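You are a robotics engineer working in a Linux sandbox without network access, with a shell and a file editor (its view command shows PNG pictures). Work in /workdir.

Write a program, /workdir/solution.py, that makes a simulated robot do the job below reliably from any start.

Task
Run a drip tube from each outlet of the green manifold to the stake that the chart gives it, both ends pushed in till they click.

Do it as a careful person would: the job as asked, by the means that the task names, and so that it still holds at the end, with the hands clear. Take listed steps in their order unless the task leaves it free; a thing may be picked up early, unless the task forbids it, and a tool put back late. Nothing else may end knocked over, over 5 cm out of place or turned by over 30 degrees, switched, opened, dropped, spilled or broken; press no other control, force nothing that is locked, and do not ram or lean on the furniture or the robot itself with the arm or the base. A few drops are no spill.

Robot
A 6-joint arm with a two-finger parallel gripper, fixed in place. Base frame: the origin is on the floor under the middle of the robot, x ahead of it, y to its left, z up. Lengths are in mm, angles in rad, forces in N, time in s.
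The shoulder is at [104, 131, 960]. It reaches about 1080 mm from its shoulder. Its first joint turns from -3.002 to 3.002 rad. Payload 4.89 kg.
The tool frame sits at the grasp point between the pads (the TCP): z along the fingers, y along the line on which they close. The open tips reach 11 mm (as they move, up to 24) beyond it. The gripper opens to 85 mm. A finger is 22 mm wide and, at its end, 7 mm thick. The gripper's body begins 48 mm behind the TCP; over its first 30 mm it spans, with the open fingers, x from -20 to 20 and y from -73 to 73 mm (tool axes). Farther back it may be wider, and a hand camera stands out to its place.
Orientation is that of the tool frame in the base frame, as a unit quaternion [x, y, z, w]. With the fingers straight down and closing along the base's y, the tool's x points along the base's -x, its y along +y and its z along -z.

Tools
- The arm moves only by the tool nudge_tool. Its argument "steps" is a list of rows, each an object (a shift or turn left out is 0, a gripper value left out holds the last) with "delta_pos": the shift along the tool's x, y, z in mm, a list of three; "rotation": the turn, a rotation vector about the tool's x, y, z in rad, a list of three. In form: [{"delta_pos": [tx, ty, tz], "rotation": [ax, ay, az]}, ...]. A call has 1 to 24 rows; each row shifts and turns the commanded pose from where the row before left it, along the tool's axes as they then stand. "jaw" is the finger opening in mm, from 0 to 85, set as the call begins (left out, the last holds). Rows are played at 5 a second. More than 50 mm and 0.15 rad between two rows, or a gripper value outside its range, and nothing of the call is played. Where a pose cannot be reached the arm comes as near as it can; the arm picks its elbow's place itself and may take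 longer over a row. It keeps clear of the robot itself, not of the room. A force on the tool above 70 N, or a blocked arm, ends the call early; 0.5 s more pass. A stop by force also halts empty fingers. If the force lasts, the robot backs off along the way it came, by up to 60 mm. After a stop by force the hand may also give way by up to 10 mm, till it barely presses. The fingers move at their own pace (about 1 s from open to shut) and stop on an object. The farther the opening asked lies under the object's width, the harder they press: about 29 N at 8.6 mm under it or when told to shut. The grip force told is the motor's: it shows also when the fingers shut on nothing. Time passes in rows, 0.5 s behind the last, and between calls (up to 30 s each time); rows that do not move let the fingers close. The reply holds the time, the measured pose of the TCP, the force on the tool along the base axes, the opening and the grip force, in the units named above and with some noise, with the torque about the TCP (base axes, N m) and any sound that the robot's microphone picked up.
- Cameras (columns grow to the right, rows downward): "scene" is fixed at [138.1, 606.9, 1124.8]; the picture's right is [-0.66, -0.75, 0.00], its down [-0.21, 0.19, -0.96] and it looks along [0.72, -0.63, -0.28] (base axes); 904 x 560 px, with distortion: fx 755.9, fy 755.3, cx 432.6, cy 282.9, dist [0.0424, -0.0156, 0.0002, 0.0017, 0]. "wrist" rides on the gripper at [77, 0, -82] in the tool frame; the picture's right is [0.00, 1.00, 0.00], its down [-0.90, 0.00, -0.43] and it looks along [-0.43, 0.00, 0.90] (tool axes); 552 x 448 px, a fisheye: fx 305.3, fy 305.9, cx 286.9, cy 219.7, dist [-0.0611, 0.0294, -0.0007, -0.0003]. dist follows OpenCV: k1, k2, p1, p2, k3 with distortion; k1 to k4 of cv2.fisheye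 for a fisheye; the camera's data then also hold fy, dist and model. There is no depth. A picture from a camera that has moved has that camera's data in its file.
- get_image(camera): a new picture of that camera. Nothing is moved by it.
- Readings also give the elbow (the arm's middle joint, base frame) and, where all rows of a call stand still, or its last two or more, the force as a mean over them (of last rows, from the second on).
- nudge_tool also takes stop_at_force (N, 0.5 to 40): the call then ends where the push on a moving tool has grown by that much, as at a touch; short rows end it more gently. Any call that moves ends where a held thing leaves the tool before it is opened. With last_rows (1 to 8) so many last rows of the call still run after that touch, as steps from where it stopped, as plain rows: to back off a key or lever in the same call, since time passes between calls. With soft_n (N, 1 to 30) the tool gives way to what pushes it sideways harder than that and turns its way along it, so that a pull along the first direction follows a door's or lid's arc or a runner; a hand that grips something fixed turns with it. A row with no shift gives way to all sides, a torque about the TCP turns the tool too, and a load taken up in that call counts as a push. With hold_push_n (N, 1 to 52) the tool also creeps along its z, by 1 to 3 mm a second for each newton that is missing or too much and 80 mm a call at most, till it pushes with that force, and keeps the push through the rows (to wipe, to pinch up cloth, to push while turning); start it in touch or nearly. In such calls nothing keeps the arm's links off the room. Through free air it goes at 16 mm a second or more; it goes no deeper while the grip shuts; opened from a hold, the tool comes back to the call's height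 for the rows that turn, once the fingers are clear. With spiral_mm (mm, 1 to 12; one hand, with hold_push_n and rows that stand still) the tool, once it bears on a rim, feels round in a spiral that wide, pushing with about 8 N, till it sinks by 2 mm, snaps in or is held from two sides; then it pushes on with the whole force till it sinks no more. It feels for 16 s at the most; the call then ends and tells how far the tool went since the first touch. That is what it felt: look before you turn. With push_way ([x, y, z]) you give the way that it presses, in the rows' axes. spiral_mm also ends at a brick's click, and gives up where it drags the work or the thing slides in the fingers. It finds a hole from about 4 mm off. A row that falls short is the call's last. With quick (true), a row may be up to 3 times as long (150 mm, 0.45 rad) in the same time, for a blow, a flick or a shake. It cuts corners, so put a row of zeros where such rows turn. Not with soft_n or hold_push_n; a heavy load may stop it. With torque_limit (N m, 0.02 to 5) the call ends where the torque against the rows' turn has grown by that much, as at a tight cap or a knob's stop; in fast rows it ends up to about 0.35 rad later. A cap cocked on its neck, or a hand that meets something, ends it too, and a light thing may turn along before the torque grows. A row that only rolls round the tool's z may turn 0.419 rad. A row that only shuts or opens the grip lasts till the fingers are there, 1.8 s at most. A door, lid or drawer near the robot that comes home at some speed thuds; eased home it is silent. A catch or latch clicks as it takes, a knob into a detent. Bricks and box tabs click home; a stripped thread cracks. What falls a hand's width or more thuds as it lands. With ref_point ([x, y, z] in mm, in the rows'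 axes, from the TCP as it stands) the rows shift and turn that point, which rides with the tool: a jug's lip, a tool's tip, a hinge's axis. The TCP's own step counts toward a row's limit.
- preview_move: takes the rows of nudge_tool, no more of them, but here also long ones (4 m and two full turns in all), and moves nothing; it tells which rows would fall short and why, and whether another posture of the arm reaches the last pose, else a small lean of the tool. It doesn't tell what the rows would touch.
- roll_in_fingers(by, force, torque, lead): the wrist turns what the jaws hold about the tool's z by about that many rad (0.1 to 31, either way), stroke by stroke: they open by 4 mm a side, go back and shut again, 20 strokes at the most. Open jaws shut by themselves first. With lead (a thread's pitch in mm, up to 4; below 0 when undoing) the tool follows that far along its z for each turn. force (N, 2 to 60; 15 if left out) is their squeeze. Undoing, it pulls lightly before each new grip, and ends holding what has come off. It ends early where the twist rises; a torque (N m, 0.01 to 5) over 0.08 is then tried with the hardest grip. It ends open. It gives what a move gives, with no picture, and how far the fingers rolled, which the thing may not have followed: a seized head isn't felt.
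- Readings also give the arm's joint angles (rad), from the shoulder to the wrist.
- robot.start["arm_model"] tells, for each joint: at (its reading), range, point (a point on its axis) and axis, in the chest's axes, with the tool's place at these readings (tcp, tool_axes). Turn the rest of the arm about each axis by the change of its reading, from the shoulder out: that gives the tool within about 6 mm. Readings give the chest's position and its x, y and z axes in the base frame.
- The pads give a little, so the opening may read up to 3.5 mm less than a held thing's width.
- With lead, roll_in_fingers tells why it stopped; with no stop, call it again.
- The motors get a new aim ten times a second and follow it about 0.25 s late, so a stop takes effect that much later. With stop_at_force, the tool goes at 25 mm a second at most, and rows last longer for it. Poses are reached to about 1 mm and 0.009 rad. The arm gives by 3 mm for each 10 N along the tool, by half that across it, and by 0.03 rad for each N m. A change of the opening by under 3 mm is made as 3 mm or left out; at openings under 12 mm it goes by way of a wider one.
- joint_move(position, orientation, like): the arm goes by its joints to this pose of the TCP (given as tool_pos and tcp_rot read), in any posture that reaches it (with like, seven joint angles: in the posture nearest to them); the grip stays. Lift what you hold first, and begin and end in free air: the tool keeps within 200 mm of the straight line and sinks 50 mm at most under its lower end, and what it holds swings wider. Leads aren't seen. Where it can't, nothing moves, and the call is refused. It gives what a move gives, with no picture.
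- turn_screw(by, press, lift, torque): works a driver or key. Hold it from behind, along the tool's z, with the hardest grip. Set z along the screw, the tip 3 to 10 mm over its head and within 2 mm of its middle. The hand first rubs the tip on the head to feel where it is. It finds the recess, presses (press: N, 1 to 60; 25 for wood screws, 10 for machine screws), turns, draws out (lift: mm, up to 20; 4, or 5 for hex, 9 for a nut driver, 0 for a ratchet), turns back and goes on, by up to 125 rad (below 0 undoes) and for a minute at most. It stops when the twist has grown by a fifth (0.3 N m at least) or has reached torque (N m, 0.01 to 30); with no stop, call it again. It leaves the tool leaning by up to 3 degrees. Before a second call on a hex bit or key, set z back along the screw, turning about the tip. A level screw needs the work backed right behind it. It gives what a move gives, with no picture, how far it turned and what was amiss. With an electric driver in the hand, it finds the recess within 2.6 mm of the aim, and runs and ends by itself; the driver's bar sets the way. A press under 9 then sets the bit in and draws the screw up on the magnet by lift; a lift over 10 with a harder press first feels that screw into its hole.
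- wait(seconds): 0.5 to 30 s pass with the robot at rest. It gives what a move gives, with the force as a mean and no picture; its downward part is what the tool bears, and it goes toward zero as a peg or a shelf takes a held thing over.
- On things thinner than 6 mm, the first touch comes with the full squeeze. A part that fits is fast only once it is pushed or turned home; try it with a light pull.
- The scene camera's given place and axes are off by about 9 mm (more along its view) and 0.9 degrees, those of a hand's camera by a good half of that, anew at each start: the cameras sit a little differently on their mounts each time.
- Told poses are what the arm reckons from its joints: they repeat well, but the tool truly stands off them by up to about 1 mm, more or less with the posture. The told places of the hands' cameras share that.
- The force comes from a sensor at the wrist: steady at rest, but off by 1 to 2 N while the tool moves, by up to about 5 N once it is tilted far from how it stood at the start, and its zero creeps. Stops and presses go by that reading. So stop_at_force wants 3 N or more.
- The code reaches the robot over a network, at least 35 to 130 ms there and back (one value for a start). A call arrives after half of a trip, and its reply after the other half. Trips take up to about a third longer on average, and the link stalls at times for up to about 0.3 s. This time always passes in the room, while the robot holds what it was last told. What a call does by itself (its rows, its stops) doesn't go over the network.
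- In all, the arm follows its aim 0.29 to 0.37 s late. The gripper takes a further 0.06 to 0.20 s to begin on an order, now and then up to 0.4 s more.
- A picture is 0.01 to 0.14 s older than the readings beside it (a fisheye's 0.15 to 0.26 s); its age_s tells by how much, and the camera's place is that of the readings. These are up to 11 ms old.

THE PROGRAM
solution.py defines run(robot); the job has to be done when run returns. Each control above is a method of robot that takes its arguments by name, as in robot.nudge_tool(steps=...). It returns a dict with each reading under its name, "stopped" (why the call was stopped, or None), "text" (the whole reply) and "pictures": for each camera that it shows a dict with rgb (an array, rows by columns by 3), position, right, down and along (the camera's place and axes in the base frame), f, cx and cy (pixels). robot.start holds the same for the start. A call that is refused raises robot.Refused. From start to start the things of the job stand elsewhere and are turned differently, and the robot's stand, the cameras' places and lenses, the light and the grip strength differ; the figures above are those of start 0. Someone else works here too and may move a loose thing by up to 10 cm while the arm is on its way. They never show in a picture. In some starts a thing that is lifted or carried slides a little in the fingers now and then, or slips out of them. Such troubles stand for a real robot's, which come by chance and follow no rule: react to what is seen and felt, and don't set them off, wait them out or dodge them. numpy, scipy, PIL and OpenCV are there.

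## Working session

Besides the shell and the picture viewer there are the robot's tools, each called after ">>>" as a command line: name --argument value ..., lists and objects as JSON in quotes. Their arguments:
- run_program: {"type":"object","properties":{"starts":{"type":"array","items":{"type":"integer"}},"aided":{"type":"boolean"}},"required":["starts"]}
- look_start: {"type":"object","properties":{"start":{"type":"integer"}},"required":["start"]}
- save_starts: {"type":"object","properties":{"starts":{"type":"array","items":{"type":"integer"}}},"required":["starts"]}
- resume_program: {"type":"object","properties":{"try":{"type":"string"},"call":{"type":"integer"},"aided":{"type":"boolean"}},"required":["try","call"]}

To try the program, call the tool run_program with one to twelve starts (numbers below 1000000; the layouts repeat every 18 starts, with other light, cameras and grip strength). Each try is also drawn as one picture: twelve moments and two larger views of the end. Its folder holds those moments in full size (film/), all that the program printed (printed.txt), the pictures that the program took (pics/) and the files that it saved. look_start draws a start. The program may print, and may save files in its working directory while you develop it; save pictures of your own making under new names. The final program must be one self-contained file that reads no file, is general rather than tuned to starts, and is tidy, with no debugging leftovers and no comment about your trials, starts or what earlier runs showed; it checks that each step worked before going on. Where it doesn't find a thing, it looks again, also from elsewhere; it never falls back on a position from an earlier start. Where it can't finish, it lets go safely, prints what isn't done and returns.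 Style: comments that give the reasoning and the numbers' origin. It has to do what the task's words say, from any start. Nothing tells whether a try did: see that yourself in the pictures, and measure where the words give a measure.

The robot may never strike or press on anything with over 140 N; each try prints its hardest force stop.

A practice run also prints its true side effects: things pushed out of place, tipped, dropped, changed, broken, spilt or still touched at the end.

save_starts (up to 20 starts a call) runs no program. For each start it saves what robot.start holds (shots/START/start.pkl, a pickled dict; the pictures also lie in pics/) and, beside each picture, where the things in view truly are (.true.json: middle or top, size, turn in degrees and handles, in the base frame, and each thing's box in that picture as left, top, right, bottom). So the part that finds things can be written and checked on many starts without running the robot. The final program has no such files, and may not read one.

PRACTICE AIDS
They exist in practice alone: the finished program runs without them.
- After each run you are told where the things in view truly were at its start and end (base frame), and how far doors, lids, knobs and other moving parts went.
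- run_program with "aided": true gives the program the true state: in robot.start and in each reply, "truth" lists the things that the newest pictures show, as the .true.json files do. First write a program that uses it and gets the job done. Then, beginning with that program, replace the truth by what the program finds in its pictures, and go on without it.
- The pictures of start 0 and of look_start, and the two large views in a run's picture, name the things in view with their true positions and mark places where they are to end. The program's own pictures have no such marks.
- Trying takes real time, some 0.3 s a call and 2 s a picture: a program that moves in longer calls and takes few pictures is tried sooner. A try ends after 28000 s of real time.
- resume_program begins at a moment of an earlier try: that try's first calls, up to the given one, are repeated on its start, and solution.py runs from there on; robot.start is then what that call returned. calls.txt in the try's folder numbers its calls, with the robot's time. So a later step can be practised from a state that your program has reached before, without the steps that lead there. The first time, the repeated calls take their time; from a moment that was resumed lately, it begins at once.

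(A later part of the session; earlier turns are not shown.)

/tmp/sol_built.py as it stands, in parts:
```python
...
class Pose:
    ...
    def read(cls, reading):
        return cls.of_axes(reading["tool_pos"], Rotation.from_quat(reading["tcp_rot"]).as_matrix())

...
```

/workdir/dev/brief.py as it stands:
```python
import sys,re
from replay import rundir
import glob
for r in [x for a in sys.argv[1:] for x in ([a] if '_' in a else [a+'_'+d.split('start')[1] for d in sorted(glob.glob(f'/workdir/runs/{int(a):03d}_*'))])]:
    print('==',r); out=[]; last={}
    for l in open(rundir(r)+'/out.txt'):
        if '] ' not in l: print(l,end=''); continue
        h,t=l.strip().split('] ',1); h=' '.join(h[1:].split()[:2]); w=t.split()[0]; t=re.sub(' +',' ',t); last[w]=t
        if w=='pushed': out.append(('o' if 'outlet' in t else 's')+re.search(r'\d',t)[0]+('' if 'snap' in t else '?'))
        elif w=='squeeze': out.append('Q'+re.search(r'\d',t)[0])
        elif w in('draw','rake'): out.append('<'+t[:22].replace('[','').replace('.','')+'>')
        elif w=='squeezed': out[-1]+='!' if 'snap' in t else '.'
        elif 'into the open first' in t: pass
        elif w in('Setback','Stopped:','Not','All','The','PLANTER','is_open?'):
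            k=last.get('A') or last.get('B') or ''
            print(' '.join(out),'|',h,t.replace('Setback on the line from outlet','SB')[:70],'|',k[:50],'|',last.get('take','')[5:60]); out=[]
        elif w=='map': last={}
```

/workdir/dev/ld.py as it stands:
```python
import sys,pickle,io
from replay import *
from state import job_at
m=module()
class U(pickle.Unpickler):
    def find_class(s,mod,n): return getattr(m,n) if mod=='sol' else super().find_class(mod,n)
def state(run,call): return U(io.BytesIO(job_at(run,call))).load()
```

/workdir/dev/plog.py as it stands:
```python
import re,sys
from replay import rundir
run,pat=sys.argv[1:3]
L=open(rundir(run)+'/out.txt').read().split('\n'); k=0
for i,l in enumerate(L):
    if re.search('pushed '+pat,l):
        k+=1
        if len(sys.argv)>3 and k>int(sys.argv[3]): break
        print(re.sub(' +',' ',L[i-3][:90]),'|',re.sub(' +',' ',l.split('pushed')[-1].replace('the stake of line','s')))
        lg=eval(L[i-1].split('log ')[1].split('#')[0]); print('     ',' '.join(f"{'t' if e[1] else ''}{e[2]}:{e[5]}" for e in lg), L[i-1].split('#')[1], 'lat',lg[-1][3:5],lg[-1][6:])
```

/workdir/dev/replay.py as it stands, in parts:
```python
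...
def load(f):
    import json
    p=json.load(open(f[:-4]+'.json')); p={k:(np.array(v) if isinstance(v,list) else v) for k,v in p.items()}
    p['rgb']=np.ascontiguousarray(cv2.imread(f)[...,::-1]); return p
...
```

```bash
cd /workdir/dev; python3 brief.py 38 | cut -c1-220
```

```text
== 38_18
o4 s4? o1 s1? o2 s2? o3 s3? o5 s5? o6 s6? Q4! Q1 | c681 p152 SB 1: the hand met something on its way down. |  | 
 | c693 p158 is_open? the stake of line 1 |  | 
 | c693 p158 The tube has come out of the stake of line 1. |  | 
 | c695 p159 is_open? the stake of line 2 |  | 
 | c705 p164 SB 1: the tube's loose end is not in sight. | B None [] | 
 | c717 p170 is_open? the stake of line 2 |  | 
 | c727 p175 SB 1: the tube's loose end is not in sight. | B None [] | 
 | c739 p181 is_open? the stake of line 2 |  | 
 | c749 p186 SB 1: the tube's loose end is not in sight. | B None [] | 
 | c761 p192 is_open? the stake of line 2 |  | 
 | c771 p197 SB 1: the tube's loose end is not in sight. | B None [] | 
 | c783 p203 is_open? the stake of line 2 |  | 
 | c793 p208 SB 1: the tube's loose end is not in sight. | B None [6429.85] | 
 | c805 p214 is_open? the stake of line 2 |  | 
 | c815 p219 SB 1: the tube's loose end is not in sight. | B None [] | 
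 | c827 p225 is_open? the stake of line 2 |  | 
Q2 | c829 p226 SB 2: the connector was not found in its stake. |  | 
 | c841 p232 is_open? the stake of line 2 |  | 
Q2 | c843 p233 SB 2: the connector was not found in its stake. |  | 
 | c855 p239 is_open? the stake of line 2 |  | 
 | c855 p239 Not done: no tube has clicked into the stake of line 1, the stake of l |  | 
== 38_19
o4 s4? o1 s1? o2 s2? o3 s3? o5 s5? o6 s6? | c722 p149 is_open? the stake of line 4 |  | 
Q4! Q1! Q2 | c758 p156 SB 2: the connector was not found in its stake. |  | 
 | c770 p162 is_open? the stake of line 2 |  | 
Q2 | c772 p163 SB 2: the connector was not found in its stake. |  | 
 | c784 p169 is_open? the stake of line 2 |  | 
Q2 | c786 p170 SB 2: the connector was not found in its stake. |  | 
 | c798 p176 is_open? the stake of line 2 |  | 
Q2 | c800 p177 SB 2: the connector was not found in its stake. |  | 
 | c812 p183 is_open? the stake of line 2 |  | 
Q2 | c814 p184 SB 2: the connector was not found in its stake. |  | 
 | c826 p190 is_open? the stake of line 2 |  | 
Q2 | c828 p191 SB 2: the connector was not found in its stake. |  | 
 | c840 p197 is_open? the stake of line 2 |  | 
Q2 | c842 p198 SB 2: the connector was not found in its stake. |  | 
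 | c854 p204 is_open? the stake of line 2 |  | 
Q2 | c856 p205 SB 2: the connector was not found in its stake. |  | 
 | c868 p211 is_open? the stake of line 2 |  | 
Q2 | c870 p212 SB 2: the connector was not found in its stake. |  | 
 | c882 p218 is_open? the stake of line 2 |  | 
 | c882 p218 Not done: no tube has clicked into the stake of line 2, the stake of l |  | 
== 38_20
o4 s4? o1 s1? o2 s2? | c359 p88 SB 3: the connector sits badly in the fingers. | A [ -76. -222. 6.] [-101. 234. 6.] 43 0 wait 0 [0, | True 12.8 [-1.25 -0. 2.21] tilt 33 roll 5 collar -18.25
o3 s3? o5 s5? o6 s6? Q4! Q1.! Q2.! Q3.! Q5.! Q6.! | c788 p185 is_open? the stake of line 3 |  | 
 | c788 p185 All lines are run, and every end has clicked. |  | 
== 38_22
o4 s4? <draw 4 0 -18 280 6> o1 s1? o2 s2? o3 s3? o5 s5? o6 s6? Q4! Q1 | c682 p160 SB 1: the hand met something on its way down. |  | 
Q1! Q2! Q3! Q5! Q6! | c780 p186 is_open? the stake of line 3 |  | 
 | c782 p187 is_open? the stake of line 5 |  | 
 | c782 p187 All lines are run, and every end has clicked. |  | 
== 38_23
o4 s4? o1 s1? o2 s2? o3? | c373 p90 SB 3: the connector did not go in. | A [-153. 371. 6.] [-50. -64. 6.] 90 0 wait 3 [3, 3 | True 12.9 [-0.14 -0. 1.12] tilt 4 roll 0 collar -18.75
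o3 s3? <draw 29 115 -179 50> o5 s5? o6 s6? Q4! Q1! Q2! Q3........ | c834 p185 SB 3: the connector did not click. |  | 
 | c848 p191 is_open? the stake of line 3 |  | 
 | c850 p192 is_open? the stake of line 5 |  | 
 | c852 p193 is_open? the stake of line 6 |  | 
Q3 | c854 p194 SB 3: the connector was not found in its stake. |  | 
 | c866 p200 is_open? the stake of line 3 |  | 
 | c868 p201 is_open? the stake of line 5 |  | 
 | c870 p202 is_open? the stake of line 6 |  | 
Q3 | c872 p203 SB 3: the connector was not found in its stake. |  | 
 | c884 p209 is_open? the stake of line 3 |  | 
 | c886 p210 is_open? the stake of line 5 |  | 
Q3 | c888 p211 SB 3: the connector was not found in its stake. |  | 
 | c900 p217 is_open? the stake of line 3 |  | 
 | c902 p218 is_open? the stake of line 5 |  | 
Q3 | c904 p219 SB 3: the connector was not found in its stake. |  | 
 | c916 p225 is_open? the stake of line 3 |  | 
 | c918 p226 is_open? the stake of line 5 |  | 
 | c920 p227 is_open? the stake of line 6 |  | 
Q3 | c922 p228 SB 3: the connector was not found in its stake. |  | 
 | c934 p234 is_open? the stake of line 3 |  | 
 | c936 p235 is_open? the stake of line 5 |  | 
 | c938 p236 is_open? the stake of line 6 |  | 
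Q3 | c940 p237 SB 3: the connector was not found in its stake. |  | 
 | c952 p243 is_open? the stake of line 3 |  | 
 | c954 p244 is_open? the stake of line 5 |  | 
 | c956 p245 is_open? the stake of line 6 |  | 
Q3 | c958 p246 SB 3: the connector was not found in its stake. |  | 
 | c970 p252 is_open? the stake of line 3 |  | 
 | c972 p253 is_open? the stake of line 5 |  | 
 | c974 p254 is_open? the stake of line 6 |  | 
Q3 | c976 p255 SB 3: the connector was not found in its stake. |  | 
 | c988 p261 is_open? the stake of line 3 |  | 
 | c990 p262 is_open? the stake of line 5 |  | 
 | c992 p263 is_open? the stake of line 6 |  | 
 | c992 p263 Not done: no tube has clicked into the stake of line 3, the stake of l |  | 
== 38_24
o4 s4? o1 s1? | c259 p67 SB 2: the tube is caught. | A [-82. 147. 6.] [-130. -288. 6.] 58 0 wait 2 [1,  | True 12.9 [-0.88 0. 0.94] tilt 14 roll 0 collar -18.5
o2 s2? <draw 0 0  -44 -143 > | c388 p96 SB 3: the fingers did not get hold of one thing alone. | A [ -45. -143. 6.] [-20. 301. 6.] 154 0 wait 0 [0, | True 0.0 [ 0.74 -0. 7.54] tilt 34 roll 15 collar -18.5
<draw 57 131 -48 188> o3 s3? o5 s5? o6? | c662 p156 SB 6: the connector did not go in. | A [-243. -206. 6.] [-259. 218. 6.] 49 0 wait 1 [1] | True 12.9 [ 0.52 -0. 0.94] tilt 4 roll 0 collar -19.0
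 | c690 p164 SB 6: the fingers did not get hold of one thing alone. | A [-211. 39. 6.] [-187. -418. 6.] -154 0 wait 1 [1 | True 0.0 [ 0.01 -0. 11.68] tilt 4 roll 0 collar -15.75
o6 s6? Q4! Q1! Q2 | c834 p197 SB 2: the connector was not found in its stake. |  | 
 | c846 p203 is_open? the stake of line 1 |  | 
 | c848 p204 is_open? the stake of line 2 |  | 
 | c850 p205 is_open? the stake of line 4 |  | 
Q2 | c852 p206 SB 2: the connector was not found in its stake. |  | 
 | c864 p212 is_open? the stake of line 1 |  | 
 | c866 p213 is_open? the stake of line 2 |  | 
 | c868 p214 is_open? the stake of line 4 |  | 
Q2 | c870 p215 SB 2: the connector was not found in its stake. |  | 
 | c882 p221 is_open? the stake of line 1 |  | 
 | c884 p222 is_open? the stake of line 2 |  | 
 | c886 p223 is_open? the stake of line 4 |  | 
Q2 | c888 p224 SB 2: the connector was not found in its stake. |  | 
 | c900 p230 is_open? the stake of line 1 |  | 
 | c902 p231 is_open? the stake of line 2 |  | 
 | c904 p232 is_open? the stake of line 4 |  | 
Q2 | c906 p233 SB 2: the connector was not found in its stake. |  | 
 | c918 p239 is_open? the stake of line 1 |  | 
 | c920 p240 is_open? the stake of line 2 |  | 
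 | c922 p241 is_open? the stake of line 4 |  | 
Q2 | c924 p242 SB 2: the connector was not found in its stake. |  | 
 | c936 p248 is_open? the stake of line 1 |  | 
 | c938 p249 is_open? the stake of line 2 |  | 
 | c940 p250 is_open? the stake of line 4 |  | 
Q2 | c942 p251 SB 2: the connector was not found in its stake. |  | 
 | c954 p257 is_open? the stake of line 1 |  | 
 | c956 p258 is_open? the stake of line 2 |  | 
 | c958 p259 is_open? the stake of line 4 |  | 
Q2 | c960 p260 SB 2: the connector was not found in its stake. |  | 
 | c972 p266 is_open? the stake of line 1 |  | 
 | c974 p267 is_open? the stake of line 2 |  | 
 | c976 p268 is_open? the stake of line 4 |  | 
Q2 | c978 p269 SB 2: the connector was not found in its stake. |  | 
 | c990 p275 is_open? the stake of line 1 |  | 
 | c992 p276 is_open? the stake of line 2 |  | 
 | c994 p277 is_open? the stake of line 4 |  | 
 | c994 p277 Not done: no tube has clicked into the stake of line 2, the stake of l |  | 
== 38_34
o4 s4? o1 s1? | c256 p67 SB 2: the connector sits badly in the fingers. | A [ -44. -161. 6.] [-46. 274. 6.] 64 0 wait 1 [1,  | True 12.8 [-0.56 -0. 1.76] tilt 34 roll 5 collar -17.25
o2 s2? o3 s3? o5 s5? o6 s6? Q4! Q1! Q2! Q3! Q5! Q6! | c770 p179 All lines are run, and every end has clicked. |  | 
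== 38_47
o4 s4? o1 s1? | c245 p59 SB 1: the connector did not go in. | B (array([-211., 423., 6.]), 80) [ 3.44 155.82 342 | True 12.7 [-1.02 0. 1.36] tilt 4 roll 0 collar -19.5
s1? <draw 47 187 -196 65> o2 s2? | c457 p107 SB 3: the fingers did not get hold of one thing alone. | A [-137. 17. 15.] [-53. 319. 128.] 135 12 wait 0 [ | False 3.6 [ 0.59 -0. -1.34] tilt 4 roll 0 collar None
 | c481 p115 SB 3: the fingers did not get hold of one thing alone. | A [-144. 23. 18.] [-50. 324. 120.] 385 0 wait 0 [0 | False 0.0 [-1.49 0. -1.59] tilt 4 roll 0 collar None
 | c506 p123 SB 3: the fingers did not get hold of one thing alone. | A [-92. -6. 18.] [-50. 324. 121.] 244 28 wait 0 [0 | False 3.6 [ 0.48 -0. -1.84] tilt 4 roll 0 collar -12.5
 | c523 p130 SB 3: the connector is no longer where it was seen. | A [-52. 319. 127.] None 774 0 wait 0 [0, 3, 3, 3] | 
o3 s3? o5? | c687 p161 SB 5: the connector did not go in. | A [-219. 281. 6.] [-55. 65. 6.] 72 0 wait 2 [2, 2, | True 12.7 [-0.34 0. 1.52] tilt 4 roll 0 collar -19.75
<draw 72 0 -222 42 6> o5 | c809 p192 SB 5: the planter has moved. | B (array([-273., -244., 6.]), -170) [ 6.37 77.91 2 | False 12.7 [-2.32 -0. -1.59] tilt 3 roll 0 collar -19.5
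s5? o6 s6? | c982 p229 Not done: no tube has clicked into the stake of line 4, the stake of l |  | 
```

```bash
cd /workdir/dev; cat calls.py; python3 - <<'EOF'
import pickle,numpy as np
st,log=pickle.load(open('/workdir/runs/038_start23/log.pkl','rb'))
for i,(n,k,r) in enumerate(log):
    if n=='nudge_tool' and r['stopped'] and 'stop_at_force' not in k: print(i+1,r['stopped'],r['contact_force'])
EOF
grep -n -B6 -A2 "did not go in" ../runs/038_start23/out.txt | cut -c1-900
```

```text
from ld import *
import re
run=sys.argv[1]; R=Replay(run); L=open(R.dir+'/out.txt').read().split('\n')
c0=int(re.match(r'\[c(\d+)',[l for l in L if '] map' in l][0])[1]); b=state(run,c0)['job']['bench']
for i in range(int(sys.argv[2]),int(sys.argv[3])):
    n,k,r=R.log[i]
    if n!='nudge_tool': continue
    q=m.Pose.read(r); st=r['stopped']
    extra=[x for x in r['text'].split('\n') if not re.match(r'(time|tool_pos|tcp_rot|contact_force|wrist_torque|opening|grip_force|joint angles|elbow|chest|mean force)',x)]
    print(i+1,len(k['steps']),k.get('jaw',''),k.get('stop_at_force',''),b.local(q.position).round(),round(m.wrap(q.heading-b.heading)/m.DEG),round(q.tilt/m.DEG),round(q.roll/m.DEG),np.round(r['contact_force']),r['opening'],np.round(r['joint angles'],1) if len(sys.argv)>4 else '',' '.join(extra)[:int(sys.argv[4]) if len(sys.argv)>4 else 60])
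809 stopped in row 1: the force on the tool passed its limit at 128 N (the readings are from after the stop); the commanded pose is now the measured one [0.6, 0.1, -0.1]
59-[c351 p88 837s] take True 12.9 [-0.14 -0.    1.12] tilt 4 roll 0 collar -18.75
60-[c355 p88 868s] lift True 12.9 [1.3 2.5 1.7] None
61-[c356 p88 868s] landing [-159.   -312.13    6.5 ] 50 0.0
62-[c362 p89 885s] before outlet 3 -1.25 [0.67 0.3  0.  ]
63-[c371 p90 904s]   log [(2.0, 0, -1.9, -0.1, -0.4, 11.6, 0.6, -0.1), (4.0, 0, -1.9, -0.2, -0.4, 19.2, 0.7, -0.8), (5.0, 0, -2.0, -0.2, -0.4, 22.5, 1.6, -1.2), (5.7, 1, -2.0, -0.1, -0.7, 23.8, 0.5, -1.3), (6.4, 1, -2.0, 0.1, -1.0, 25.9, 1.1, 0.1), (7.1, 1, -2.0, -0.0, -1.2, 27.6, -0.4, -0.8)] # -10 10
64-[c371 p90 904s] pushed outlet 3  -2.0 slid -1.75 [-1.17 -0.6   0.62] [ 2.71 -0.16  0.28]
65:[c373 p90 910s] Setback on the line from outlet 3: the connector did not go in.
66-[c373 p90 910s] put down [-210.   120.     6.5]
67-[c389 p95 946s] map  [(-160, -326, 6, -111, 0.96), (-208, -273, 6, -75, 0.95), (-233, -265, 6, -98, 0.95), (-186, 188, 6, 96, 0.95), (-213, 121, 6, 91, 0.95), (-170, 160, 6, 66, 0.87)]
```

```bash
cd /workdir/dev; python3 calls.py 38_23 798 822 100; grep -E "squeeze|felt" ../runs/038_start23/out.txt | head -24| cut -c1-150
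```

```text
800 19  4 [ -24. -184.  122.] 91 0 -8 [-0. -0. -0.] 61.5 [-0.3  0.8  0.   1.2  2.1  1.5 -1.8] joints allow a turn about the tool's z of: [4.887, -1.222]
801 4   [ -24. -186.  121.] 91 0 -8 [ 0. -0. -0.] 61.5 [-0.3  0.8  0.   1.2  2.1  1.5 -1.8] joints allow a turn about the tool's z of: [4.887, -1.222]
802 4   [ -25. -188.  122.] 91 0 -8 [ 0.  0. -0.] 61.5 [-0.3  0.8  0.   1.2  2.1  1.5 -1.8] joints allow a turn about the tool's z of: [4.887, -1.222]
803 4   [ -25. -188.  120.] 91 0 -8 [ 0.  0. -0.] 61.5 [-0.3  0.8  0.   1.2  2.1  1.5 -1.8] joints allow a turn about the tool's z of: [4.887, -1.222]
804 4   [ -25. -189.  121.] 91 0 -8 [1. 1. 0.] 61.5 [-0.3  0.8  0.   1.2  2.1  1.5 -1.8] joints allow a turn about the tool's z of: [4.887, -1.222]
805 4   [ -25. -189.  121.] 90 0 -8 [-1.  2.  0.] 61.5 [-0.3  0.8  0.   1.2  2.1  1.5 -1.8] joints allow a turn about the tool's z of: [4.887, -1.222]
806 4   [ -25. -190.  121.] 90 0 -8 [-1.  2.  0.] 62.1 [-0.3  0.8  0.   1.2  2.1  1.5 -1.8] joints allow a turn about the tool's z of: [4.887, -1.222]
808 2 50.2  [ -25. -190.  121.] 90 0 -8 [2. 2. 1.] 54.0 [-0.3  0.8  0.   1.2  2.1  1.5 -1.8] joints allow a turn about the tool's z of: [4.887, -1.222]
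809 8 38.2  [ -24. -187.  122.] 90 1 -8 [ 1.  0. -0.] 53.1 [-0.3  0.8  0.   1.1  2.1  1.5 -1.8] joints allow a turn about the tool's z of: [4.887, -1.222] stops so far: 1, the hardest at 128 N sto
811 24   [ -24. -186.  118.] 89 -15 -10 [-1.  1.  0.] 52.8 [-0.2  0.8  0.   1.2  2.2  1.8 -1.7] joints allow a turn about the tool's z of: [4.712, -1.222] stops so far: 1, the hardest at 128 N
812 10   [ -25. -189.  121.] 90 0 -8 [0. 0. 0.] 52.8 [-0.3  0.8  0.   1.2  2.1  1.5 -1.8] joints allow a turn about the tool's z of: [4.887, -1.222] stops so far: 1, the hardest at 128 N
814 24   [ -25. -187.  117.] 89 -18 -10 [ 0.  1. -0.] 52.8 [-0.2  0.8  0.   1.2  2.3  1.8 -1.7] joints allow a turn about the tool's z of: [4.712, -1.222] stops so far: 1, the hardest at 128 N
815 11   [ -25. -190.  120.] 90 0 -8 [0. 0. 0.] 52.8 [-0.3  0.8  0.   1.2  2.1  1.5 -1.8] joints allow a turn about the tool's z of: [4.887, -1.222] stops so far: 1, the hardest at 128 N
817 24   [ -25. -186.  118.] 89 -17 -11 [0. 0. 0.] 52.8 [-0.2  0.8  0.   1.2  2.3  1.8 -1.7] joints allow a turn about the tool's z of: [4.712, -1.222] stops so far: 1, the hardest at 128 N
818 11   [ -25. -190.  121.] 90 0 -8 [ 0. -0. -0.] 52.8 [-0.3  0.8  0.   1.2  2.1  1.5 -1.8] joints allow a turn about the tool's z of: [4.887, -1.222] stops so far: 1, the hardest at 128 N
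820 24   [ -24. -186.  117.] 89 -18 -11 [-0.  1.  0.] 52.8 [-0.2  0.8  0.   1.2  2.3  1.8 -1.7] joints allow a turn about the tool's z of: [4.712, -1.222] stops so far: 1, the hardest at 128 N
821 11   [ -25. -189.  121.] 90 0 -8 [ 0. -0.  0.] 52.8 [-0.3  0.8  0.   1.2  2.1  1.5 -1.8] joints allow a turn about the tool's z of: [4.887, -1.222] stops so far: 1, the hardest at 128 N
[c750 p167 1836s] squeeze the stake of line 4 [-26.78   1.12   0.  ] -0.9 0.97 lean 9
[c756 p167 1848s]   felt 5.300000000000001 [-0.52  2.36 -0.53]
[c759 p168 1857s]   squeezed 48.3 56.6 snap [-0.26  2.81 -2.82]
[c765 p170 1864s] squeeze the stake of line 1 [-29.07   3.5    0.  ] -3.8 0.97 lean 14
[c772 p170 1877s]   felt 6.000000000000001 [ 1.5   2.36 -0.51]
[c775 p171 1886s]   squeezed 49.5 63.3 snap [-2.29  2.89 -4.18]
[c781 p173 1893s] squeeze the stake of line 2 [-26.87   3.86   0.  ] -2.2 0.93 lean 21
[c789 p173 1908s]   felt 6.700000000000001 [-1.14  2.21 -0.32]
[c792 p174 1917s]   squeezed 50.1 63.7 snap [-5.2   1.57 -2.29]
[c799 p176 1930s] squeeze the stake of line 3 [-28.49   0.66   0.  ] 0.8 0.97 lean -8
[c806 p176 1943s]   felt 6.000000000000001 [ 1.48 -2.07 -0.56]
[c809 p177 1946s]   squeezed 53.1 0.6  [-0.4  -4.05 -2.99]
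[c812 p178 1954s]   squeezed 52.8 0.0  [-0.   -0.35 -0.55]
[c815 p179 1963s]   squeezed 52.8 0.1  [-0.19 -0.76 -0.72]
[c818 p180 1971s]   squeezed 52.8 0.1  [-0.07 -0.55 -0.09]
[c821 p181 1979s]   squeezed 52.8 0.0  [-0.47 -0.28 -0.45]
[c824 p182 1988s]   squeezed 52.8 0.1  [-0.14 -0.28 -0.5 ]
[c827 p183 1996s]   squeezed 52.8 0.1  [-0.45 -0.29 -0.43]
[c830 p184 2004s]   squeezed 52.8 0.1  [-0.35 -0.55 -0.03]
[c854 p194 2051s] squeeze the stake of line 3 [-19.23 -20.39   0.  ] 82.6 0.76 lean -8
[c872 p203 2085s] squeeze the stake of line 3 [-19.29 -20.59   0.  ] 82.2 0.78 lean -8
[c888 p211 2116s] squeeze the stake of line 3 [-19.44 -20.45   0.  ] 82.3 0.78 lean -8
[c904 p219 2148s] squeeze the stake of line 3 [-19.27 -21.43   0.  ] 82.7 0.79 lean -8
[c922 p228 2183s] squeeze the stake of line 3 [-18.85 -21.38   0.  ] 82.5 0.8 lean -8
```

```bash
cd /workdir/dev; cat mm.py; grep -h "squeeze the" ../runs/038_start{18,19,20,22,24,34}/out.txt | awk '{k=$0; sub(/^[^]]*\] /,"",k); if(k!=p) print; p=k}' | sed 's/squeeze the stake of line//; s/  */ /g' | cut -c1-90 | head -60
```

```text
import sys; sys.path.insert(0,'/workdir/dev')
from replay import *
T=[]
for a in sys.argv[3:]:
    run,ps=a.split(':')
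    for p in ps.split(','):
        cam='scene' if p[0]=='s' else 'wrist'; im=cv2.imread(picfiles(rundir(run),cam)[int(p.lstrip('s'))]); s=float(sys.argv[2])
        im=cv2.resize(im,(int(552*s),int(448*s)),interpolation=cv2.INTER_AREA); cv2.putText(im,f'{run}:{p}',(4,16),0,.5,(0,255,255)); T.append(im)
n=int(sys.argv[1])
while len(T)%n: T.append(T[0]*0)
cv2.imwrite('/tmp/o.png',np.vstack([np.hstack(T[i:i+n]) for i in range(0,len(T),n)]))
[c662 p149 1633s] 4 [-28.42 -1.37 0. ] 3.0 0.97 lean -8
[c680 p152 1675s] 1 [-39.06 -6.37 0. ] 4.2 0.97 lean 8
[c829 p226 1991s] 2 [-44.35 -7.86 0. ] 6.1 0.98 lean 15
[c843 p233 2022s] 2 [-44.31 -7.92 0. ] 6.3 0.97 lean 15
[c724 p150 1852s] 4 [-27.91 1.01 0. ] 0.7 0.97 lean -8
[c741 p153 1883s] 1 [-35.99 -3.76 0. ] 2.2 0.97 lean -8
[c758 p156 1914s] 2 [-43.79 -8.25 0. ] 4.4 0.97 lean -8
[c772 p163 1945s] 2 [-43.77 -8.42 0. ] 4.8 0.96 lean -8
[c786 p170 1976s] 2 [-43.93 -8.48 0. ] 4.1 0.96 lean -8
[c800 p177 2007s] 2 [-44. -8.18 0. ] 4.5 0.96 lean -8
[c814 p184 2038s] 2 [-43.77 -8.28 0. ] 4.5 0.97 lean -8
[c828 p191 2069s] 2 [-43.95 -8.38 0. ] 4.4 0.96 lean -8
[c842 p198 2101s] 2 [-43.91 -8.24 0. ] 4.7 0.97 lean -8
[c856 p205 2131s] 2 [-43.59 -8.23 0. ] 4.7 0.96 lean -8
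[c870 p212 2162s] 2 [-43.93 -8.12 0. ] 4.5 0.96 lean -8
[c671 p157 1616s] 4 [-25.25 -0.18 0. ] -0.1 0.98 lean -8
[c686 p160 1645s] 1 [-29.46 -2.17 0. ] 0.4 0.97 lean -8
[c705 p164 1688s] 2 [-35.76 -7.8 0. ] 6.0 0.97 lean -8
[c722 p168 1725s] 3 [-28. -0.21 0. ] -0.4 0.97 lean -8
[c740 p172 1762s] 5 [-26.69 -3.48 0. ] 3.1 0.98 lean -8
[c758 p176 1800s] 6 [-23.38 -5.64 0. ] 4.1 0.97 lean -8
[c666 p157 1568s] 4 [-25.64 0.36 0. ] 0.5 0.97 lean -8
[c681 p160 1596s] 1 [-27.79 -2.92 0. ] 4.3 0.83 lean -4
[c694 p166 1620s] 1 [-28.31 -2.7 0. ] 1.8 0.98 lean 9
[c709 p169 1648s] 2 [-29.78 -0.55 0. ] 0.9 0.97 lean 15
[c725 p172 1681s] 3 [-26.2 -0.18 0. ] 0.3 0.97 lean -8
[c740 p175 1710s] 5 [-23.91 -2.58 0. ] 2.7 0.97 lean -8
[c755 p178 1737s] 6 [-19.73 -4.61 0. ] 3.9 0.94 lean -8
[c802 p191 1986s] 4 [-27.01 -1.58 0. ] 2.8 0.98 lean -8
[c817 p194 2019s] 1 [-33.38 -6.93 0. ] 3.3 0.97 lean -8
[c834 p197 2052s] 2 [-40.42 -11.96 0. ] 5.8 0.97 lean -8
[c852 p206 2088s] 2 [-40.38 -11.93 0. ] 5.4 0.97 lean -8
[c870 p215 2124s] 2 [-40.67 -12.21 0. ] 5.7 0.96 lean -8
[c888 p224 2160s] 2 [-40.46 -11.99 0. ] 5.6 0.97 lean -8
[c906 p233 2196s] 2 [-40.55 -12.13 0. ] 5.2 0.96 lean -8
[c924 p242 2232s] 2 [-40.4 -12.11 0. ] 5.9 0.97 lean -8
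[c942 p251 2268s] 2 [-40.56 -11.79 0. ] 5.9 0.97 lean -8
[c960 p260 2304s] 2 [-40.66 -12.3 0. ] 5.8 0.97 lean -8
[c978 p269 2340s] 2 [-40.68 -11.99 0. ] 6.0 0.97 lean -8
[c672 p157 1594s] 4 [-25.26 0.29 0. ] 0.3 0.97 lean -8
[c686 p160 1619s] 1 [-26.12 -1.62 0. ] 1.2 0.97 lean -8
[c701 p163 1646s] 2 [-29.74 -4.88 0. ] 3.4 0.96 lean -8
[c715 p166 1675s] 3 [-25.15 0.39 0. ] 0.6 0.97 lean -8
[c731 p169 1704s] 5 [-24.04 -2.74 0. ] 1.8 0.97 lean -8
[c747 p172 1732s] 6 [-20.03 -5.7 0. ] 3.6 0.97 lean -8
```

```bash
cd /workdir/dev; python3 mm.py 3 1 38_23:176,177,178,184,194,171
```

```text
(no output)
```

View /tmp/o.png

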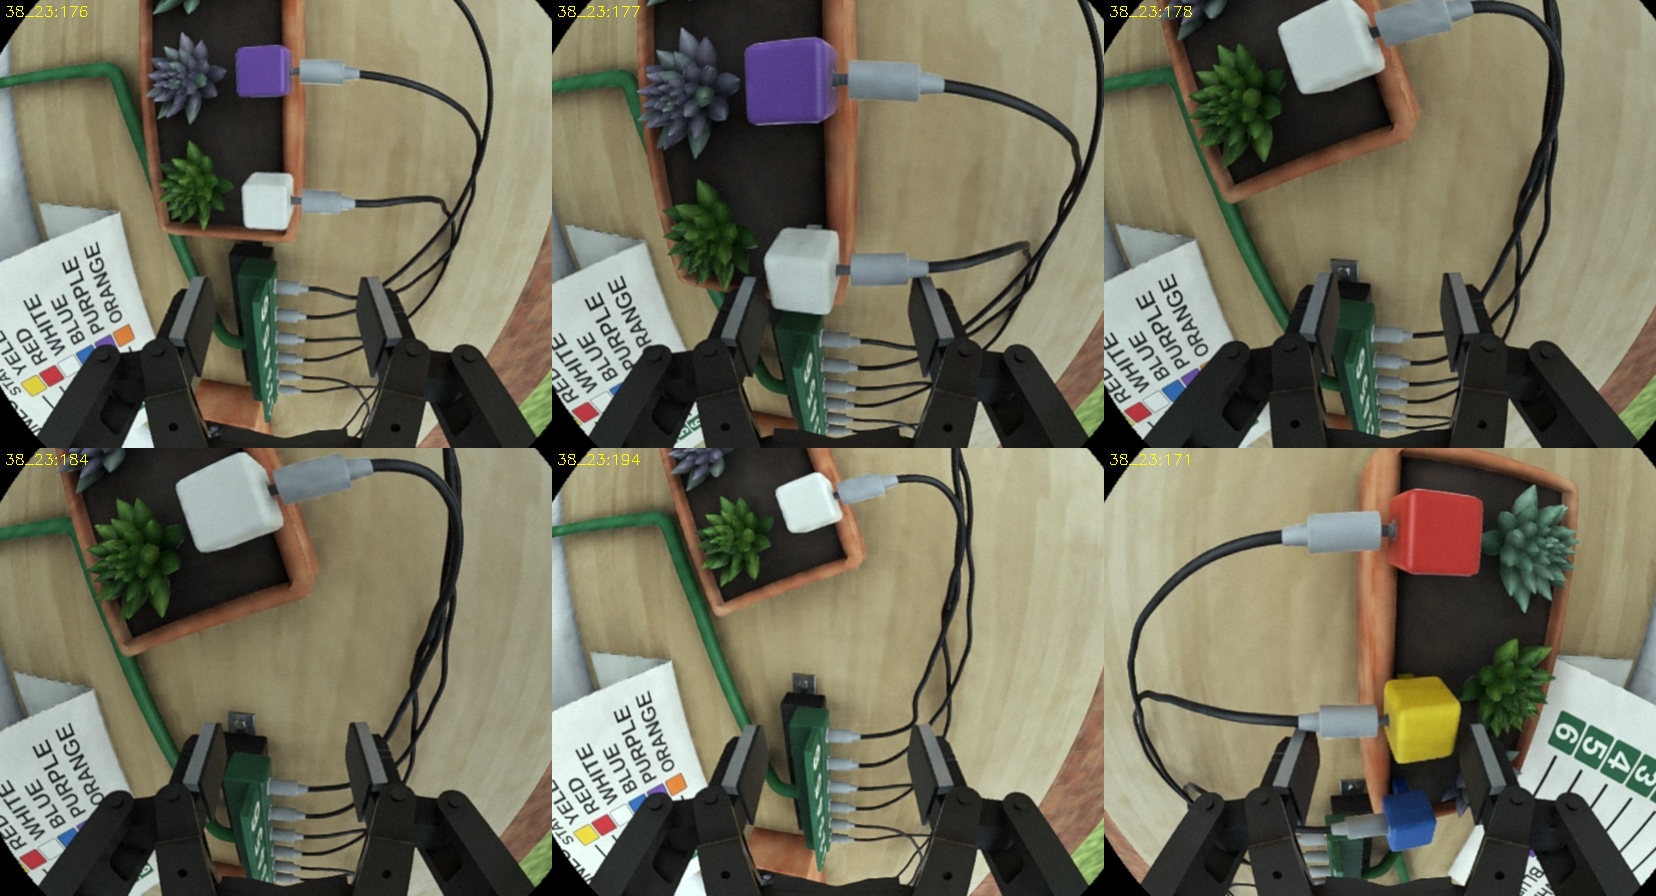

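```bash
cd /workdir/dev; cat > t_sqlog.py <<'EOF'
import pickle,numpy as np,glob,re,sys
for d in sorted(x for a in sys.argv[1:] for x in glob.glob(f'/workdir/runs/{a}*')):
    st,log=pickle.load(open(d+'/log.pkl','rb')); L=open(d+'/out.txt').read().split('\n')
    for i,l in enumerate(L):
        if '  felt' in l:
            c=int(re.match(r'\[c(\d+)',l)[1]); r1,r2=log[c+1][2],log[c+2][2]
            print(d[-11:].replace('_start',':'),re.sub(' +',' ',L[i-1].split('line ')[1]),'| felt %.1f'%float(l.split('felt')[1].split()[0]),'|',r1['opening'],r1['grip_force'],r1.get('heard',''),np.round(r1['contact_force']),'|',r2['opening'],r2['grip_force'],r2.get('heard',''),np.round(r2['contact_force']))
EOF
python3 t_sqlog.py 035 038
```

```text
035:20 4 [-25.41 0.14 0. ] -0.3 0.98 lean -8 | felt 4.6 | 53.8 6.2  [ 1. -0.  3.] | 53.1 19.1  [ 0. -1.  5.]
035:24 1 [-21.73 3.48 0. ] -2.1 0.97 lean -8 | felt 4.6 | 52.1 7.7  [-2.  0.  1.] | 48.4 45.3 snap [ 2. -1.  3.]
035:25 1 [-22.89 1.61 0. ] -1.9 0.97 lean 8 | felt 4.6 | 51.1 6.9  [-6. -0.  1.] | 48.8 73.7 snap [ 3.  2. -1.]
035:25 2 [-21.75 2.73 0. ] -1.9 0.93 lean 13 | felt 6.7 | 54.4 22.6  [-1.  1.  3.] | 49.9 77.8 snap [-1. -1.  5.]
035:25 3 [-23.72 -0.91 0. ] 0.6 0.98 lean -8 | felt 3.9 | 51.6 7.1  [-5.  3.  2.] | 48.4 70.3 snap [-6.  1.  7.]
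035:25 6 [-19.4 -2.73 0. ] 1.4 0.98 lean -8 | felt 3.9 | 52.4 13.0  [-4.  2.  0.] | 48.8 73.2 snap [2. 0. 4.]
035:26 4 [-24.43 1.84 0. ] -0.2 0.97 lean -8 | felt 4.6 | 51.5 5.6  [-1. -1.  2.] | 47.9 43.2 snap [-1. -1.  6.]
035:26 2 [-27.52 -1.41 0. ] 3.4 0.96 lean -8 | felt 4.6 | 52.9 9.4  [1. 0. 2.] | 48.4 43.5 snap [-1. -0.  6.]
035:26 3 [-25.08 -1.04 0. ] 0.9 0.97 lean -8 | felt 4.6 | 52.1 7.8  [-0.  0.  2.] | 48.4 45.6 snap [-2.  0.  8.]
035:26 5 [-21.86 -3.08 0. ] 2.7 0.98 lean -8 | felt 5.3 | 50.7 0.8  [ 2. -0.  2.] | 48.4 43.3 snap [ 2. -1.  4.]
035:26 6 [-18.46 -5.08 0. ] 2.3 0.98 lean -8 | felt 5.3 | 51.2 4.0  [ 0. -0.  3.] | 48.4 44.9 snap [ 2. -0.  7.]
035:29 4 [-26.84 0.25 0. ] 0.6 0.97 lean -8 | felt 4.6 | 53.6 21.5  [1. 1. 1.] | 48.8 68.1 snap [6. 5. 4.]
035:29 1 [-28.09 -0.25 0. ] 0.3 0.97 lean -8 | felt 4.6 | 53.6 20.5  [1. 2. 1.] | 48.4 63.9 snap [1. 1. 5.]
035:29 2 [-31.04 -3.59 0. ] 3.6 0.97 lean -8 | felt 3.9 | 50.8 2.6  [-5.  2. -0.] | 48.4 62.5 snap [ 4.  4. -3.]
035:29 6 [-25.5 0.42 0. ] -2.0 0.97 lean -8 | felt 6.7 | 54.0 21.8  [-2.  3.  2.] | 48.8 65.3 snap [9. 2. 4.]
035:33 2 [-24.78 -0.76 0. ] 2.2 0.97 lean -8 | felt 4.6 | 52.8 8.8  [-2.  0.  1.] | 48.4 37.3 snap [-1. -0.  6.]
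035:33 3 [-24.42 -0.56 0. ] 0.1 0.97 lean -8 | felt 3.9 | 51.6 4.0  [-3.  2.  0.] | 48.4 37.6 snap [-1.  1.  4.]
035:33 5 [-24.26 -2.12 0. ] 1.4 0.98 lean -8 | felt 5.3 | 52.4 5.8  [-1.  1.  2.] | 48.4 39.0 snap [1. 1. 4.]
038:18 4 [-28.42 -1.37 0. ] 3.0 0.97 lean -8 | felt 6.7 | 55.2 30.4  [2. 2. 2.] | 48.3 70.3 snap [-1.  0.  7.]
038:19 4 [-27.91 1.01 0. ] 0.7 0.97 lean -8 | felt 6.7 | 54.0 25.2  [1. 2. 2.] | 48.0 75.1 snap [ 0. -0.  6.]
038:19 1 [-35.99 -3.76 0. ] 2.2 0.97 lean -8 | felt 6.7 | 54.4 26.4  [3. 3. 1.] | 48.4 79.8 snap [-4.  0.  8.]
038:20 4 [-25.25 -0.18 0. ] -0.1 0.98 lean -8 | felt 5.3 | 53.1 5.3  [ 0. -0.  1.] | 48.6 20.3 snap [2. 0. 4.]
038:20 1 [-29.46 -2.17 0. ] 0.4 0.97 lean -8 | felt 6.0 | 54.7 7.9  [ 1. -0.  3.] | 53.1 21.1  [2. 0. 4.]
038:20 2 [-35.76 -7.8 0. ] 6.0 0.97 lean -8 | felt 4.6 | 54.4 8.3  [1. 1. 3.] | 53.8 18.7  [3. 0. 2.]
038:20 3 [-28. -0.21 0. ] -0.4 0.97 lean -8 | felt 5.3 | 54.7 7.7  [2. 0. 3.] | 54.1 18.8  [ 2. -0.  5.]
038:20 5 [-26.69 -3.48 0. ] 3.1 0.98 lean -8 | felt 5.3 | 54.4 8.0  [ 1. -0.  3.] | 53.8 18.7  [ 2. -0.  3.]
038:20 6 [-23.38 -5.64 0. ] 4.1 0.97 lean -8 | felt 6.7 | 55.0 7.7  [ 2. -0.  2.] | 54.4 18.6  [ 2. -0.  3.]
038:22 4 [-25.64 0.36 0. ] 0.5 0.97 lean -8 | felt 5.3 | 52.7 12.8  [1. 2. 0.] | 48.4 50.4 snap [3. 2. 2.]
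038:22 1 [-28.31 -2.7 0. ] 1.8 0.98 lean 9 | felt 5.3 | 51.5 6.4  [ 1. -1.  2.] | 48.4 51.2 snap [ 1. -0.  5.]
038:22 2 [-29.78 -0.55 0. ] 0.9 0.97 lean 15 | felt 5.3 | 51.5 7.4  [2. 0. 1.] | 49.6 55.7 snap [ 1. -1.  3.]
038:22 3 [-26.2 -0.18 0. ] 0.3 0.97 lean -8 | felt 5.3 | 52.1 8.5  [-0.  3.  0.] | 48.4 53.2 snap [3. 0. 2.]
038:22 5 [-23.91 -2.58 0. ] 2.7 0.97 lean -8 | felt 5.3 | 51.5 4.4  [ 0. -1.  1.] | 48.4 51.6 snap [ 2. -0.  1.]
038:22 6 [-19.73 -4.61 0. ] 3.9 0.94 lean -8 | felt 5.3 | 52.1 6.7  [2. 1. 1.] | 48.7 49.7 snap [ 0. -0.  7.]
038:23 4 [-26.78 1.12 0. ] -0.9 0.97 lean 9 | felt 5.3 | 53.1 17.5  [ 2. -2.  1.] | 48.3 56.6 snap [-5. -2.  6.]
038:23 1 [-29.07 3.5 0. ] -3.8 0.97 lean 14 | felt 6.0 | 54.3 23.2  [ 3. -0.  3.] | 49.5 63.3 snap [ 2. -3.  4.]
038:23 2 [-26.87 3.86 0. ] -2.2 0.93 lean 21 | felt 6.7 | 54.3 18.7  [ 4. -1.  0.] | 50.1 63.7 snap [ 5. -1.  2.]
038:23 3 [-28.49 0.66 0. ] 0.8 0.97 lean -8 | felt 6.0 | 54.0 18.0  [2. 2. 1.] | 53.1 0.6  [ 1.  0. -0.]
038:24 4 [-27.01 -1.58 0. ] 2.8 0.98 lean -8 | felt 5.3 | 54.9 19.6  [1. 1. 1.] | 48.4 43.3 snap [ 3. -1.  5.]
038:24 1 [-33.38 -6.93 0. ] 3.3 0.97 lean -8 | felt 6.7 | 54.3 14.4  [1. 0. 4.] | 48.7 45.8 snap [1. 0. 7.]
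038:34 4 [-25.26 0.29 0. ] 0.3 0.97 lean -8 | felt 4.6 | 50.8 6.9  [-1.  4.  1.] | 48.4 82.1 snap [2. 3. 2.]
038:34 1 [-26.12 -1.62 0. ] 1.2 0.97 lean -8 | felt 5.3 | 51.6 10.3  [-2.  4.  2.] | 48.4 86.1 snap [1. 1. 3.]
038:34 2 [-29.74 -4.88 0. ] 3.4 0.96 lean -8 | felt 4.6 | 51.6 8.0  [-2.  3.  1.] | 48.7 87.1 snap [-2.  3.  4.]
038:34 3 [-25.15 0.39 0. ] 0.6 0.97 lean -8 | felt 6.0 | 51.3 8.9  [-3.  3.  1.] | 48.4 87.8 snap [-2.  0.  4.]
038:34 5 [-24.04 -2.74 0. ] 1.8 0.97 lean -8 | felt 6.0 | 51.3 5.9  [-0.  3.  2.] | 48.7 89.6 snap [0. 2. 6.]
038:34 6 [-20.03 -5.7 0. ] 3.6 0.97 lean -8 | felt 5.3 | 51.3 6.7  [ 2. -0.  3.] | 48.7 89.8 snap [3. 1. 5.]
```

```bash
cd /workdir/dev; for r in 35_26 35_29 35_25; do echo $r; python3 plog.py $r 'the stake' | grep -v before | sed 's/ lat.*//' | cut -c1-230; done; python3 plog.py 38_47 'the stake' | sed 's/ lat.*//' | cut -c1-330
```

```text
35_26
[c105 p36 223s] planter [0.1+0.5j 0.1+0.7j 0.2-0.1j] -0.0 |  s 4 8.7 slid 0.25 [ 9.08 -0.91 0.52] [-1.53 -1.37 1.36]
      2.0:1.0 3.1:4.4 3.6:6.1 4.6:7.8 t6.3:3.4 6.3:6.0 6.4:10.3 t7.8:5.3 7.8:10.5 t8.3:7.1 t8.7:7.0 t9.8:6.9  -20 20
[c229 p65 520s] planter [0.5-0.1j 0.3+0.1j] 0.1 |  s 1 snap 8.1 slid -0.5 [11.48 -0.79 0.29] [ 1.3 -0.25 0.98]
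      1.4:2.8 3.3:4.1 3.5:4.6 5.5:3.8 5.9:5.1 6.8:6.8 7.2:9.1 t8.1:4.8 8.1:9.3 t11.4:0.4  -20 20
[c320 p86 728s] planter [-0.3-0.4j] 0.0 |  s 2 9.4 slid 0.0 [ 9.89 -0.97 -0.85] [ 0.54 -2.4 1.42]
      1.6:1.1 2.8:4.3 3.4:6.1 3.9:8.0 t6.2:2.4 6.6:9.5 t7.6:6.2 7.8:10.4 t8.6:5.9 8.6:10.3 t9.4:7.7 t10.1:6.3  -20 20
[c415 p107 947s] planter [-0.1-0.5j -0.4-0.1j -0.3+0.1j] -0.1 |  s 3 8.6 slid -0.5 [8.42 0.65 0.68] [0.23 0.2 0.62]
      1.8:1.4 2.4:4.1 3.2:6.0 3.9:7.9 t5.9:3.5 5.9:5.5 5.9:10.3 t7.2:7.8 t7.7:8.3 t8.1:7.5 t8.6:7.9  -20 20
[c510 p128 1165s] planter [0.7-0.2j 0.7-0.2j] -0.0 |  s 5 9.5 slid -0.75 [ 8.49 0.46 -2.72] [-1.84 1.2 0.37]
      1.6:2.1 2.5:4.9 3.1:6.6 4.7:6.9 5.0:8.7 t6.8:7.1 t7.4:7.5 t8.2:7.3 t8.8:5.2 8.7:10.2 t9.5:7.5  -20 20
[c604 p149 1374s] planter [-0.4+0.3j] 0.0 |  s 6 10.0 slid 0.0 [11.26 -0.65 -1.45] [3.2 1.23 0.36]
      2.2:-0.1 2.3:3.4 3.0:5.0 4.2:7.5 t6.5:2.6 6.6:9.8 t7.8:5.1 7.8:8.0 t9.4:8.2 t10.0:5.9 10.0:8.4 t11.5:5.5  -20 20
35_29
[c106 p36 236s] planter [-0. +0.2j -0.1+0.2j -0.1-0.3j] -0.0 |  s 4 8.6 slid -0.25 [ 8.91 0.14 -0.43] [ 1.19 -0.19 0.64]
      1.8:0.4 2.7:4.2 3.2:6.2 3.7:8.2 t4.7:7.2 t6.7:4.6 6.6:5.2 6.6:9.4 t7.6:7.2 t7.9:7.8 t8.4:10.6 t8.6:7.3  -20 20
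[c203 p57 477s] planter [0.4-0.3j 0.2-0.3j] 0.2 |  s 1 10.1 slid 0.5 [ 9.35 -0.49 -0.24] [ 1.17 -0.22 0.5 ]
      2.0:1.1 2.8:4.8 3.1:6.8 3.9:8.6 t5.9:5.2 6.1:8.5 t8.2:2.1 8.3:8.1 t9.3:8.0 t9.9:9.2 t10.1:8.6  -20 20
[c300 p78 716s] planter [0.5-0.1j] 0.0 |  s 2 10.3 slid 0.25 [11.21 0.1 -2.26] [ 1.72 -1.76 0.96]
      1.2:1.8 2.8:2.6 4.4:5.3 5.7:3.9 6.1:6.8 6.4:8.3 t7.8:5.1 7.9:9.4 t9.1:8.7 t10.2:5.6 10.3:9.0 t11.5:6.0  -14 20
[c396 p99 938s] planter [-0.2-0.2j -0.2+0.2j -0.4+0.6j] -0.0 |  s 3 snap 9.7 slid 0.0 [12.15 0.8 0.19] [-0.81 2.39 0.62]
      2.1:0.9 3.8:3.3 4.6:4.9 4.6:5.1 6.3:5.2 6.3:5.3 7.1:8.4 t8.3:5.9 8.3:10.2 t9.7:2.6 9.7:9.4 t12.5:2.8  -20 20
[c495 p120 1162s] planter [0.4-0.1j 0.4-0.1j] 0.0 |  s 5 snap 8.5 slid 0.0 [10.6 0.85 -0.4 ] [1.54 0.12 0.99]
      1.8:1.1 3.3:3.0 5.4:3.8 6.2:5.0 6.6:5.8 7.3:8.6 t8.6:6.1 8.5:8.8 t11.1:3.6 11.1:6.8  -20 20
[c587 p141 1366s] planter [-0.3-0.3j] 0.0 |  s 6 10.5 slid 1.0 [9.61 0.92 0.08] [-0.83 2.85 0.94]
      1.7:0.4 3.0:4.5 3.5:6.7 3.7:7.8 t4.3:8.2 t4.9:8.4 t5.3:8.7 t7.4:3.9 7.4:8.0 t9.0:3.7 9.0:10.2 t9.4:6.3 9.6:10.8 t10.5:8.9  -20 20
35_25
[c110 p36 246s] planter [-0.+0.j -0.+0.j 0.-0.j] 0.0 |  s 4 snap 11.1 slid -0.25 [12.11 -0.94 -0.42] [-1.93 -0.74 2.02]
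      1.8:1.2 2.7:3.2 3.8:4.1 5.5:3.3 6.0:4.2 6.4:6.4 6.8:8.2 t8.2:4.6 8.1:8.6 t11.0:0.4 11.1:8.0 t12.5:5.1  -18 20
[c204 p57 468s] planter [0.4-0.2j 0.3-0.2j] 0.1 |  s 1 10.3 slid 0.25 [ 9.8 -0.36 0.24] [ 1.06 -0.52 0.93]
      1.8:0.5 2.9:3.7 3.5:5.3 4.0:6.6 4.8:7.1 t6.6:2.8 6.6:10.5 t7.9:6.9 8.0:10.7 t8.9:6.8 8.8:11.8 t9.8:7.7 t10.3:7.3  -14 20
[c301 p78 691s] planter [-0.2-0.2j] 0.0 |  s 2 10.0 slid 0.0 [ 9.99 -1.61 -0.63] [ 1.92 -1.9 0.99]
      1.5:0.1 2.5:4.3 2.8:6.0 4.0:8.1 t5.4:4.2 5.5:6.7 5.5:8.3 t7.1:6.5 7.1:7.8 t8.4:7.0 t9.3:7.2 t10.0:8.2  -14 20
[c397 p99 914s] planter [-0.1+0.1j 0.2-0.j -0.1+0.2j] 0.0 |  s 3 9.6 slid 0.0 [ 9.15 -0.95 0.83] [0.95 0.62 2.94]
      1.8:1.6 2.5:5.7 2.9:7.1 t5.2:3.0 5.3:7.7 t6.2:4.0 6.2:9.1 t7.3:6.6 7.3:11.4 t8.2:7.5 t8.6:6.5 8.6:10.1 t9.6:7.4  -20 20
[c497 p120 1148s] planter [-0.3-0.j -0.2+0.1j] 0.0 |  s 5 snap 8.8 slid 0.25 [13.05 0.27 0.08] [-0.13 0.06 1.13]
      1.6:-0.3 3.2:2.8 4.6:4.6 6.4:2.9 7.1:5.9 7.7:8.7 t8.8:6.8 8.8:8.0 t12.3:-0.6  -20 20
[c651 p159 1522s] planter [0.+0.j] 0.0 |  s 6 9.7 slid 0.0 [ 8.79 -0.21 2.51] [0.98 0.46 0.79]
      2.3:1.5 3.4:5.8 3.9:7.4 t5.4:3.2 5.4:5.4 5.5:6.6 6.0:8.2 t7.4:6.4 7.5:10.7 t8.3:6.1 8.3:10.5 t9.0:9.1 t9.7:9.8  -20 20
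[c106 p36 249s] planter [-0.3+0.1j -0.2+0.1j -0.5-0.2j] -0.1 |  s 4 9.2 slid -0.25 [ 7.86 -3.24 1.05] [1.02 0.34 0.94]
      0.2:0.1 1.0:0.2 2.1:0.3 2.4:1.3 3.2:4.4 t3.4:4.0 t3.6:4.1 t3.6:4.5 t3.9:0.3 t4.1:3.4 t4.0:3.6 t5.2:5.5 t5.4:8.1 t5.5:7.7 t5.5:7.8 t5.5:7.8 t5.6:8.0 t7.6:5.2 t7.9:6.5 t8.0:8.0 t8.4:8.0 t8.6:10.8 t8.8:11.0 t9.2:10.8  -20 20
[c227 p57 590s] planter [0.8-0.1j 0.8+0.2j] 0.0 |  s 1 -1.5 slid -1.5 [-2.25 -0.43 -0.09] [ 0.54 -0.12 0.3 ]
      -1.5:4.8 t-1.5:4.7 t-1.5:4.9 t-1.4:3.2 t-1.5:7.7 t-1.5:8.0  -20 20
[c276 p68 724s] planter [-0.4-0.j -0.4-0.2j] 0.0 |  s 1 7.3 slid 0.0 [ 6.84 -0.76 -1.5 ] [ 0.71 -0.01 -1.86]
      0.4:0.1 1.6:-0.2 1.5:-0.1 2.4:1.4 3.3:3.7 t3.7:3.7 t4.0:3.4 t4.2:3.6 t4.4:3.7 t4.7:5.6 t4.9:4.0 t5.5:5.7 t6.8:0.5 t7.1:2.4 t7.3:3.7  -20 20
[c410 p97 1077s] planter [0.2+0.1j] 0.0 |  s 2 7.7 slid -0.25 [ 7. -1. -1.12] [0.34 0.25 0.24]
      0.8:-0.1 0.8:-0.0 2.1:0.1 2.8:2.0 2.8:2.1 3.3:2.5 t4.7:2.9 t5.0:2.5 t5.3:3.2 t6.4:-0.3 t7.2:0.2 t7.7:3.2  -16 20
[c593 p149 1542s] planter [ 0.3-0.1j -0.1+0.1j -0. +0.1j] -0.1 |  s 3 7.6 slid 0.0 [ 6.8 -0.01 1.62] [ 0.85 0.38 -1.37]
      -0.2:-0.2 0.7:0.3 1.8:3.8 t2.2:0.6 t2.5:4.2 t2.5:4.6 t2.6:4.7 t2.6:4.2 t2.9:4.8 t3.1:4.9 t3.5:5.9 t4.9:3.2 t5.9:3.9 t6.2:4.0 t6.2:8.5 t6.4:9.1 t6.5:8.7 t6.7:9.1 t7.0:11.9 t7.3:12.1 t7.3:9.3 t7.5:11.8 t7.6:11.7  -20 20
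[c834 p201 2190s] planter [-0.2+0.1j -0.3+0.2j] -0.0 |  s 5 7.5 slid 0.25 [ 6.75 -0.68 -3.06] [ 0.37 0.72 -2.06]
      -0.3:0.2 0.7:0.4 0.7:3.0 t1.4:3.8 t2.0:1.7 t2.7:3.6 t3.4:3.4 t4.4:3.6 t5.1:3.6 t5.5:1.8 t6.6:-0.4 t7.1:0.0 t7.3:2.9 t7.5:6.2  -20 20
[c937 p222 2455s] planter [2.+0.1j] 0.0 |  s 6 6.9 slid 0.0 [ 4.71 0.37 -1.18] [ 0.86 0.93 -2.35]
      1.2:0.9 1.6:2.0 1.6:3.1 t2.9:3.8 t2.8:3.2 t3.3:5.5 t3.3:5.7 t3.3:3.9 t3.8:4.7 t4.2:5.7 t4.5:6.7 t6.3:0.9 t6.4:3.8 t6.7:3.9 t6.9:6.6  -20 20
```

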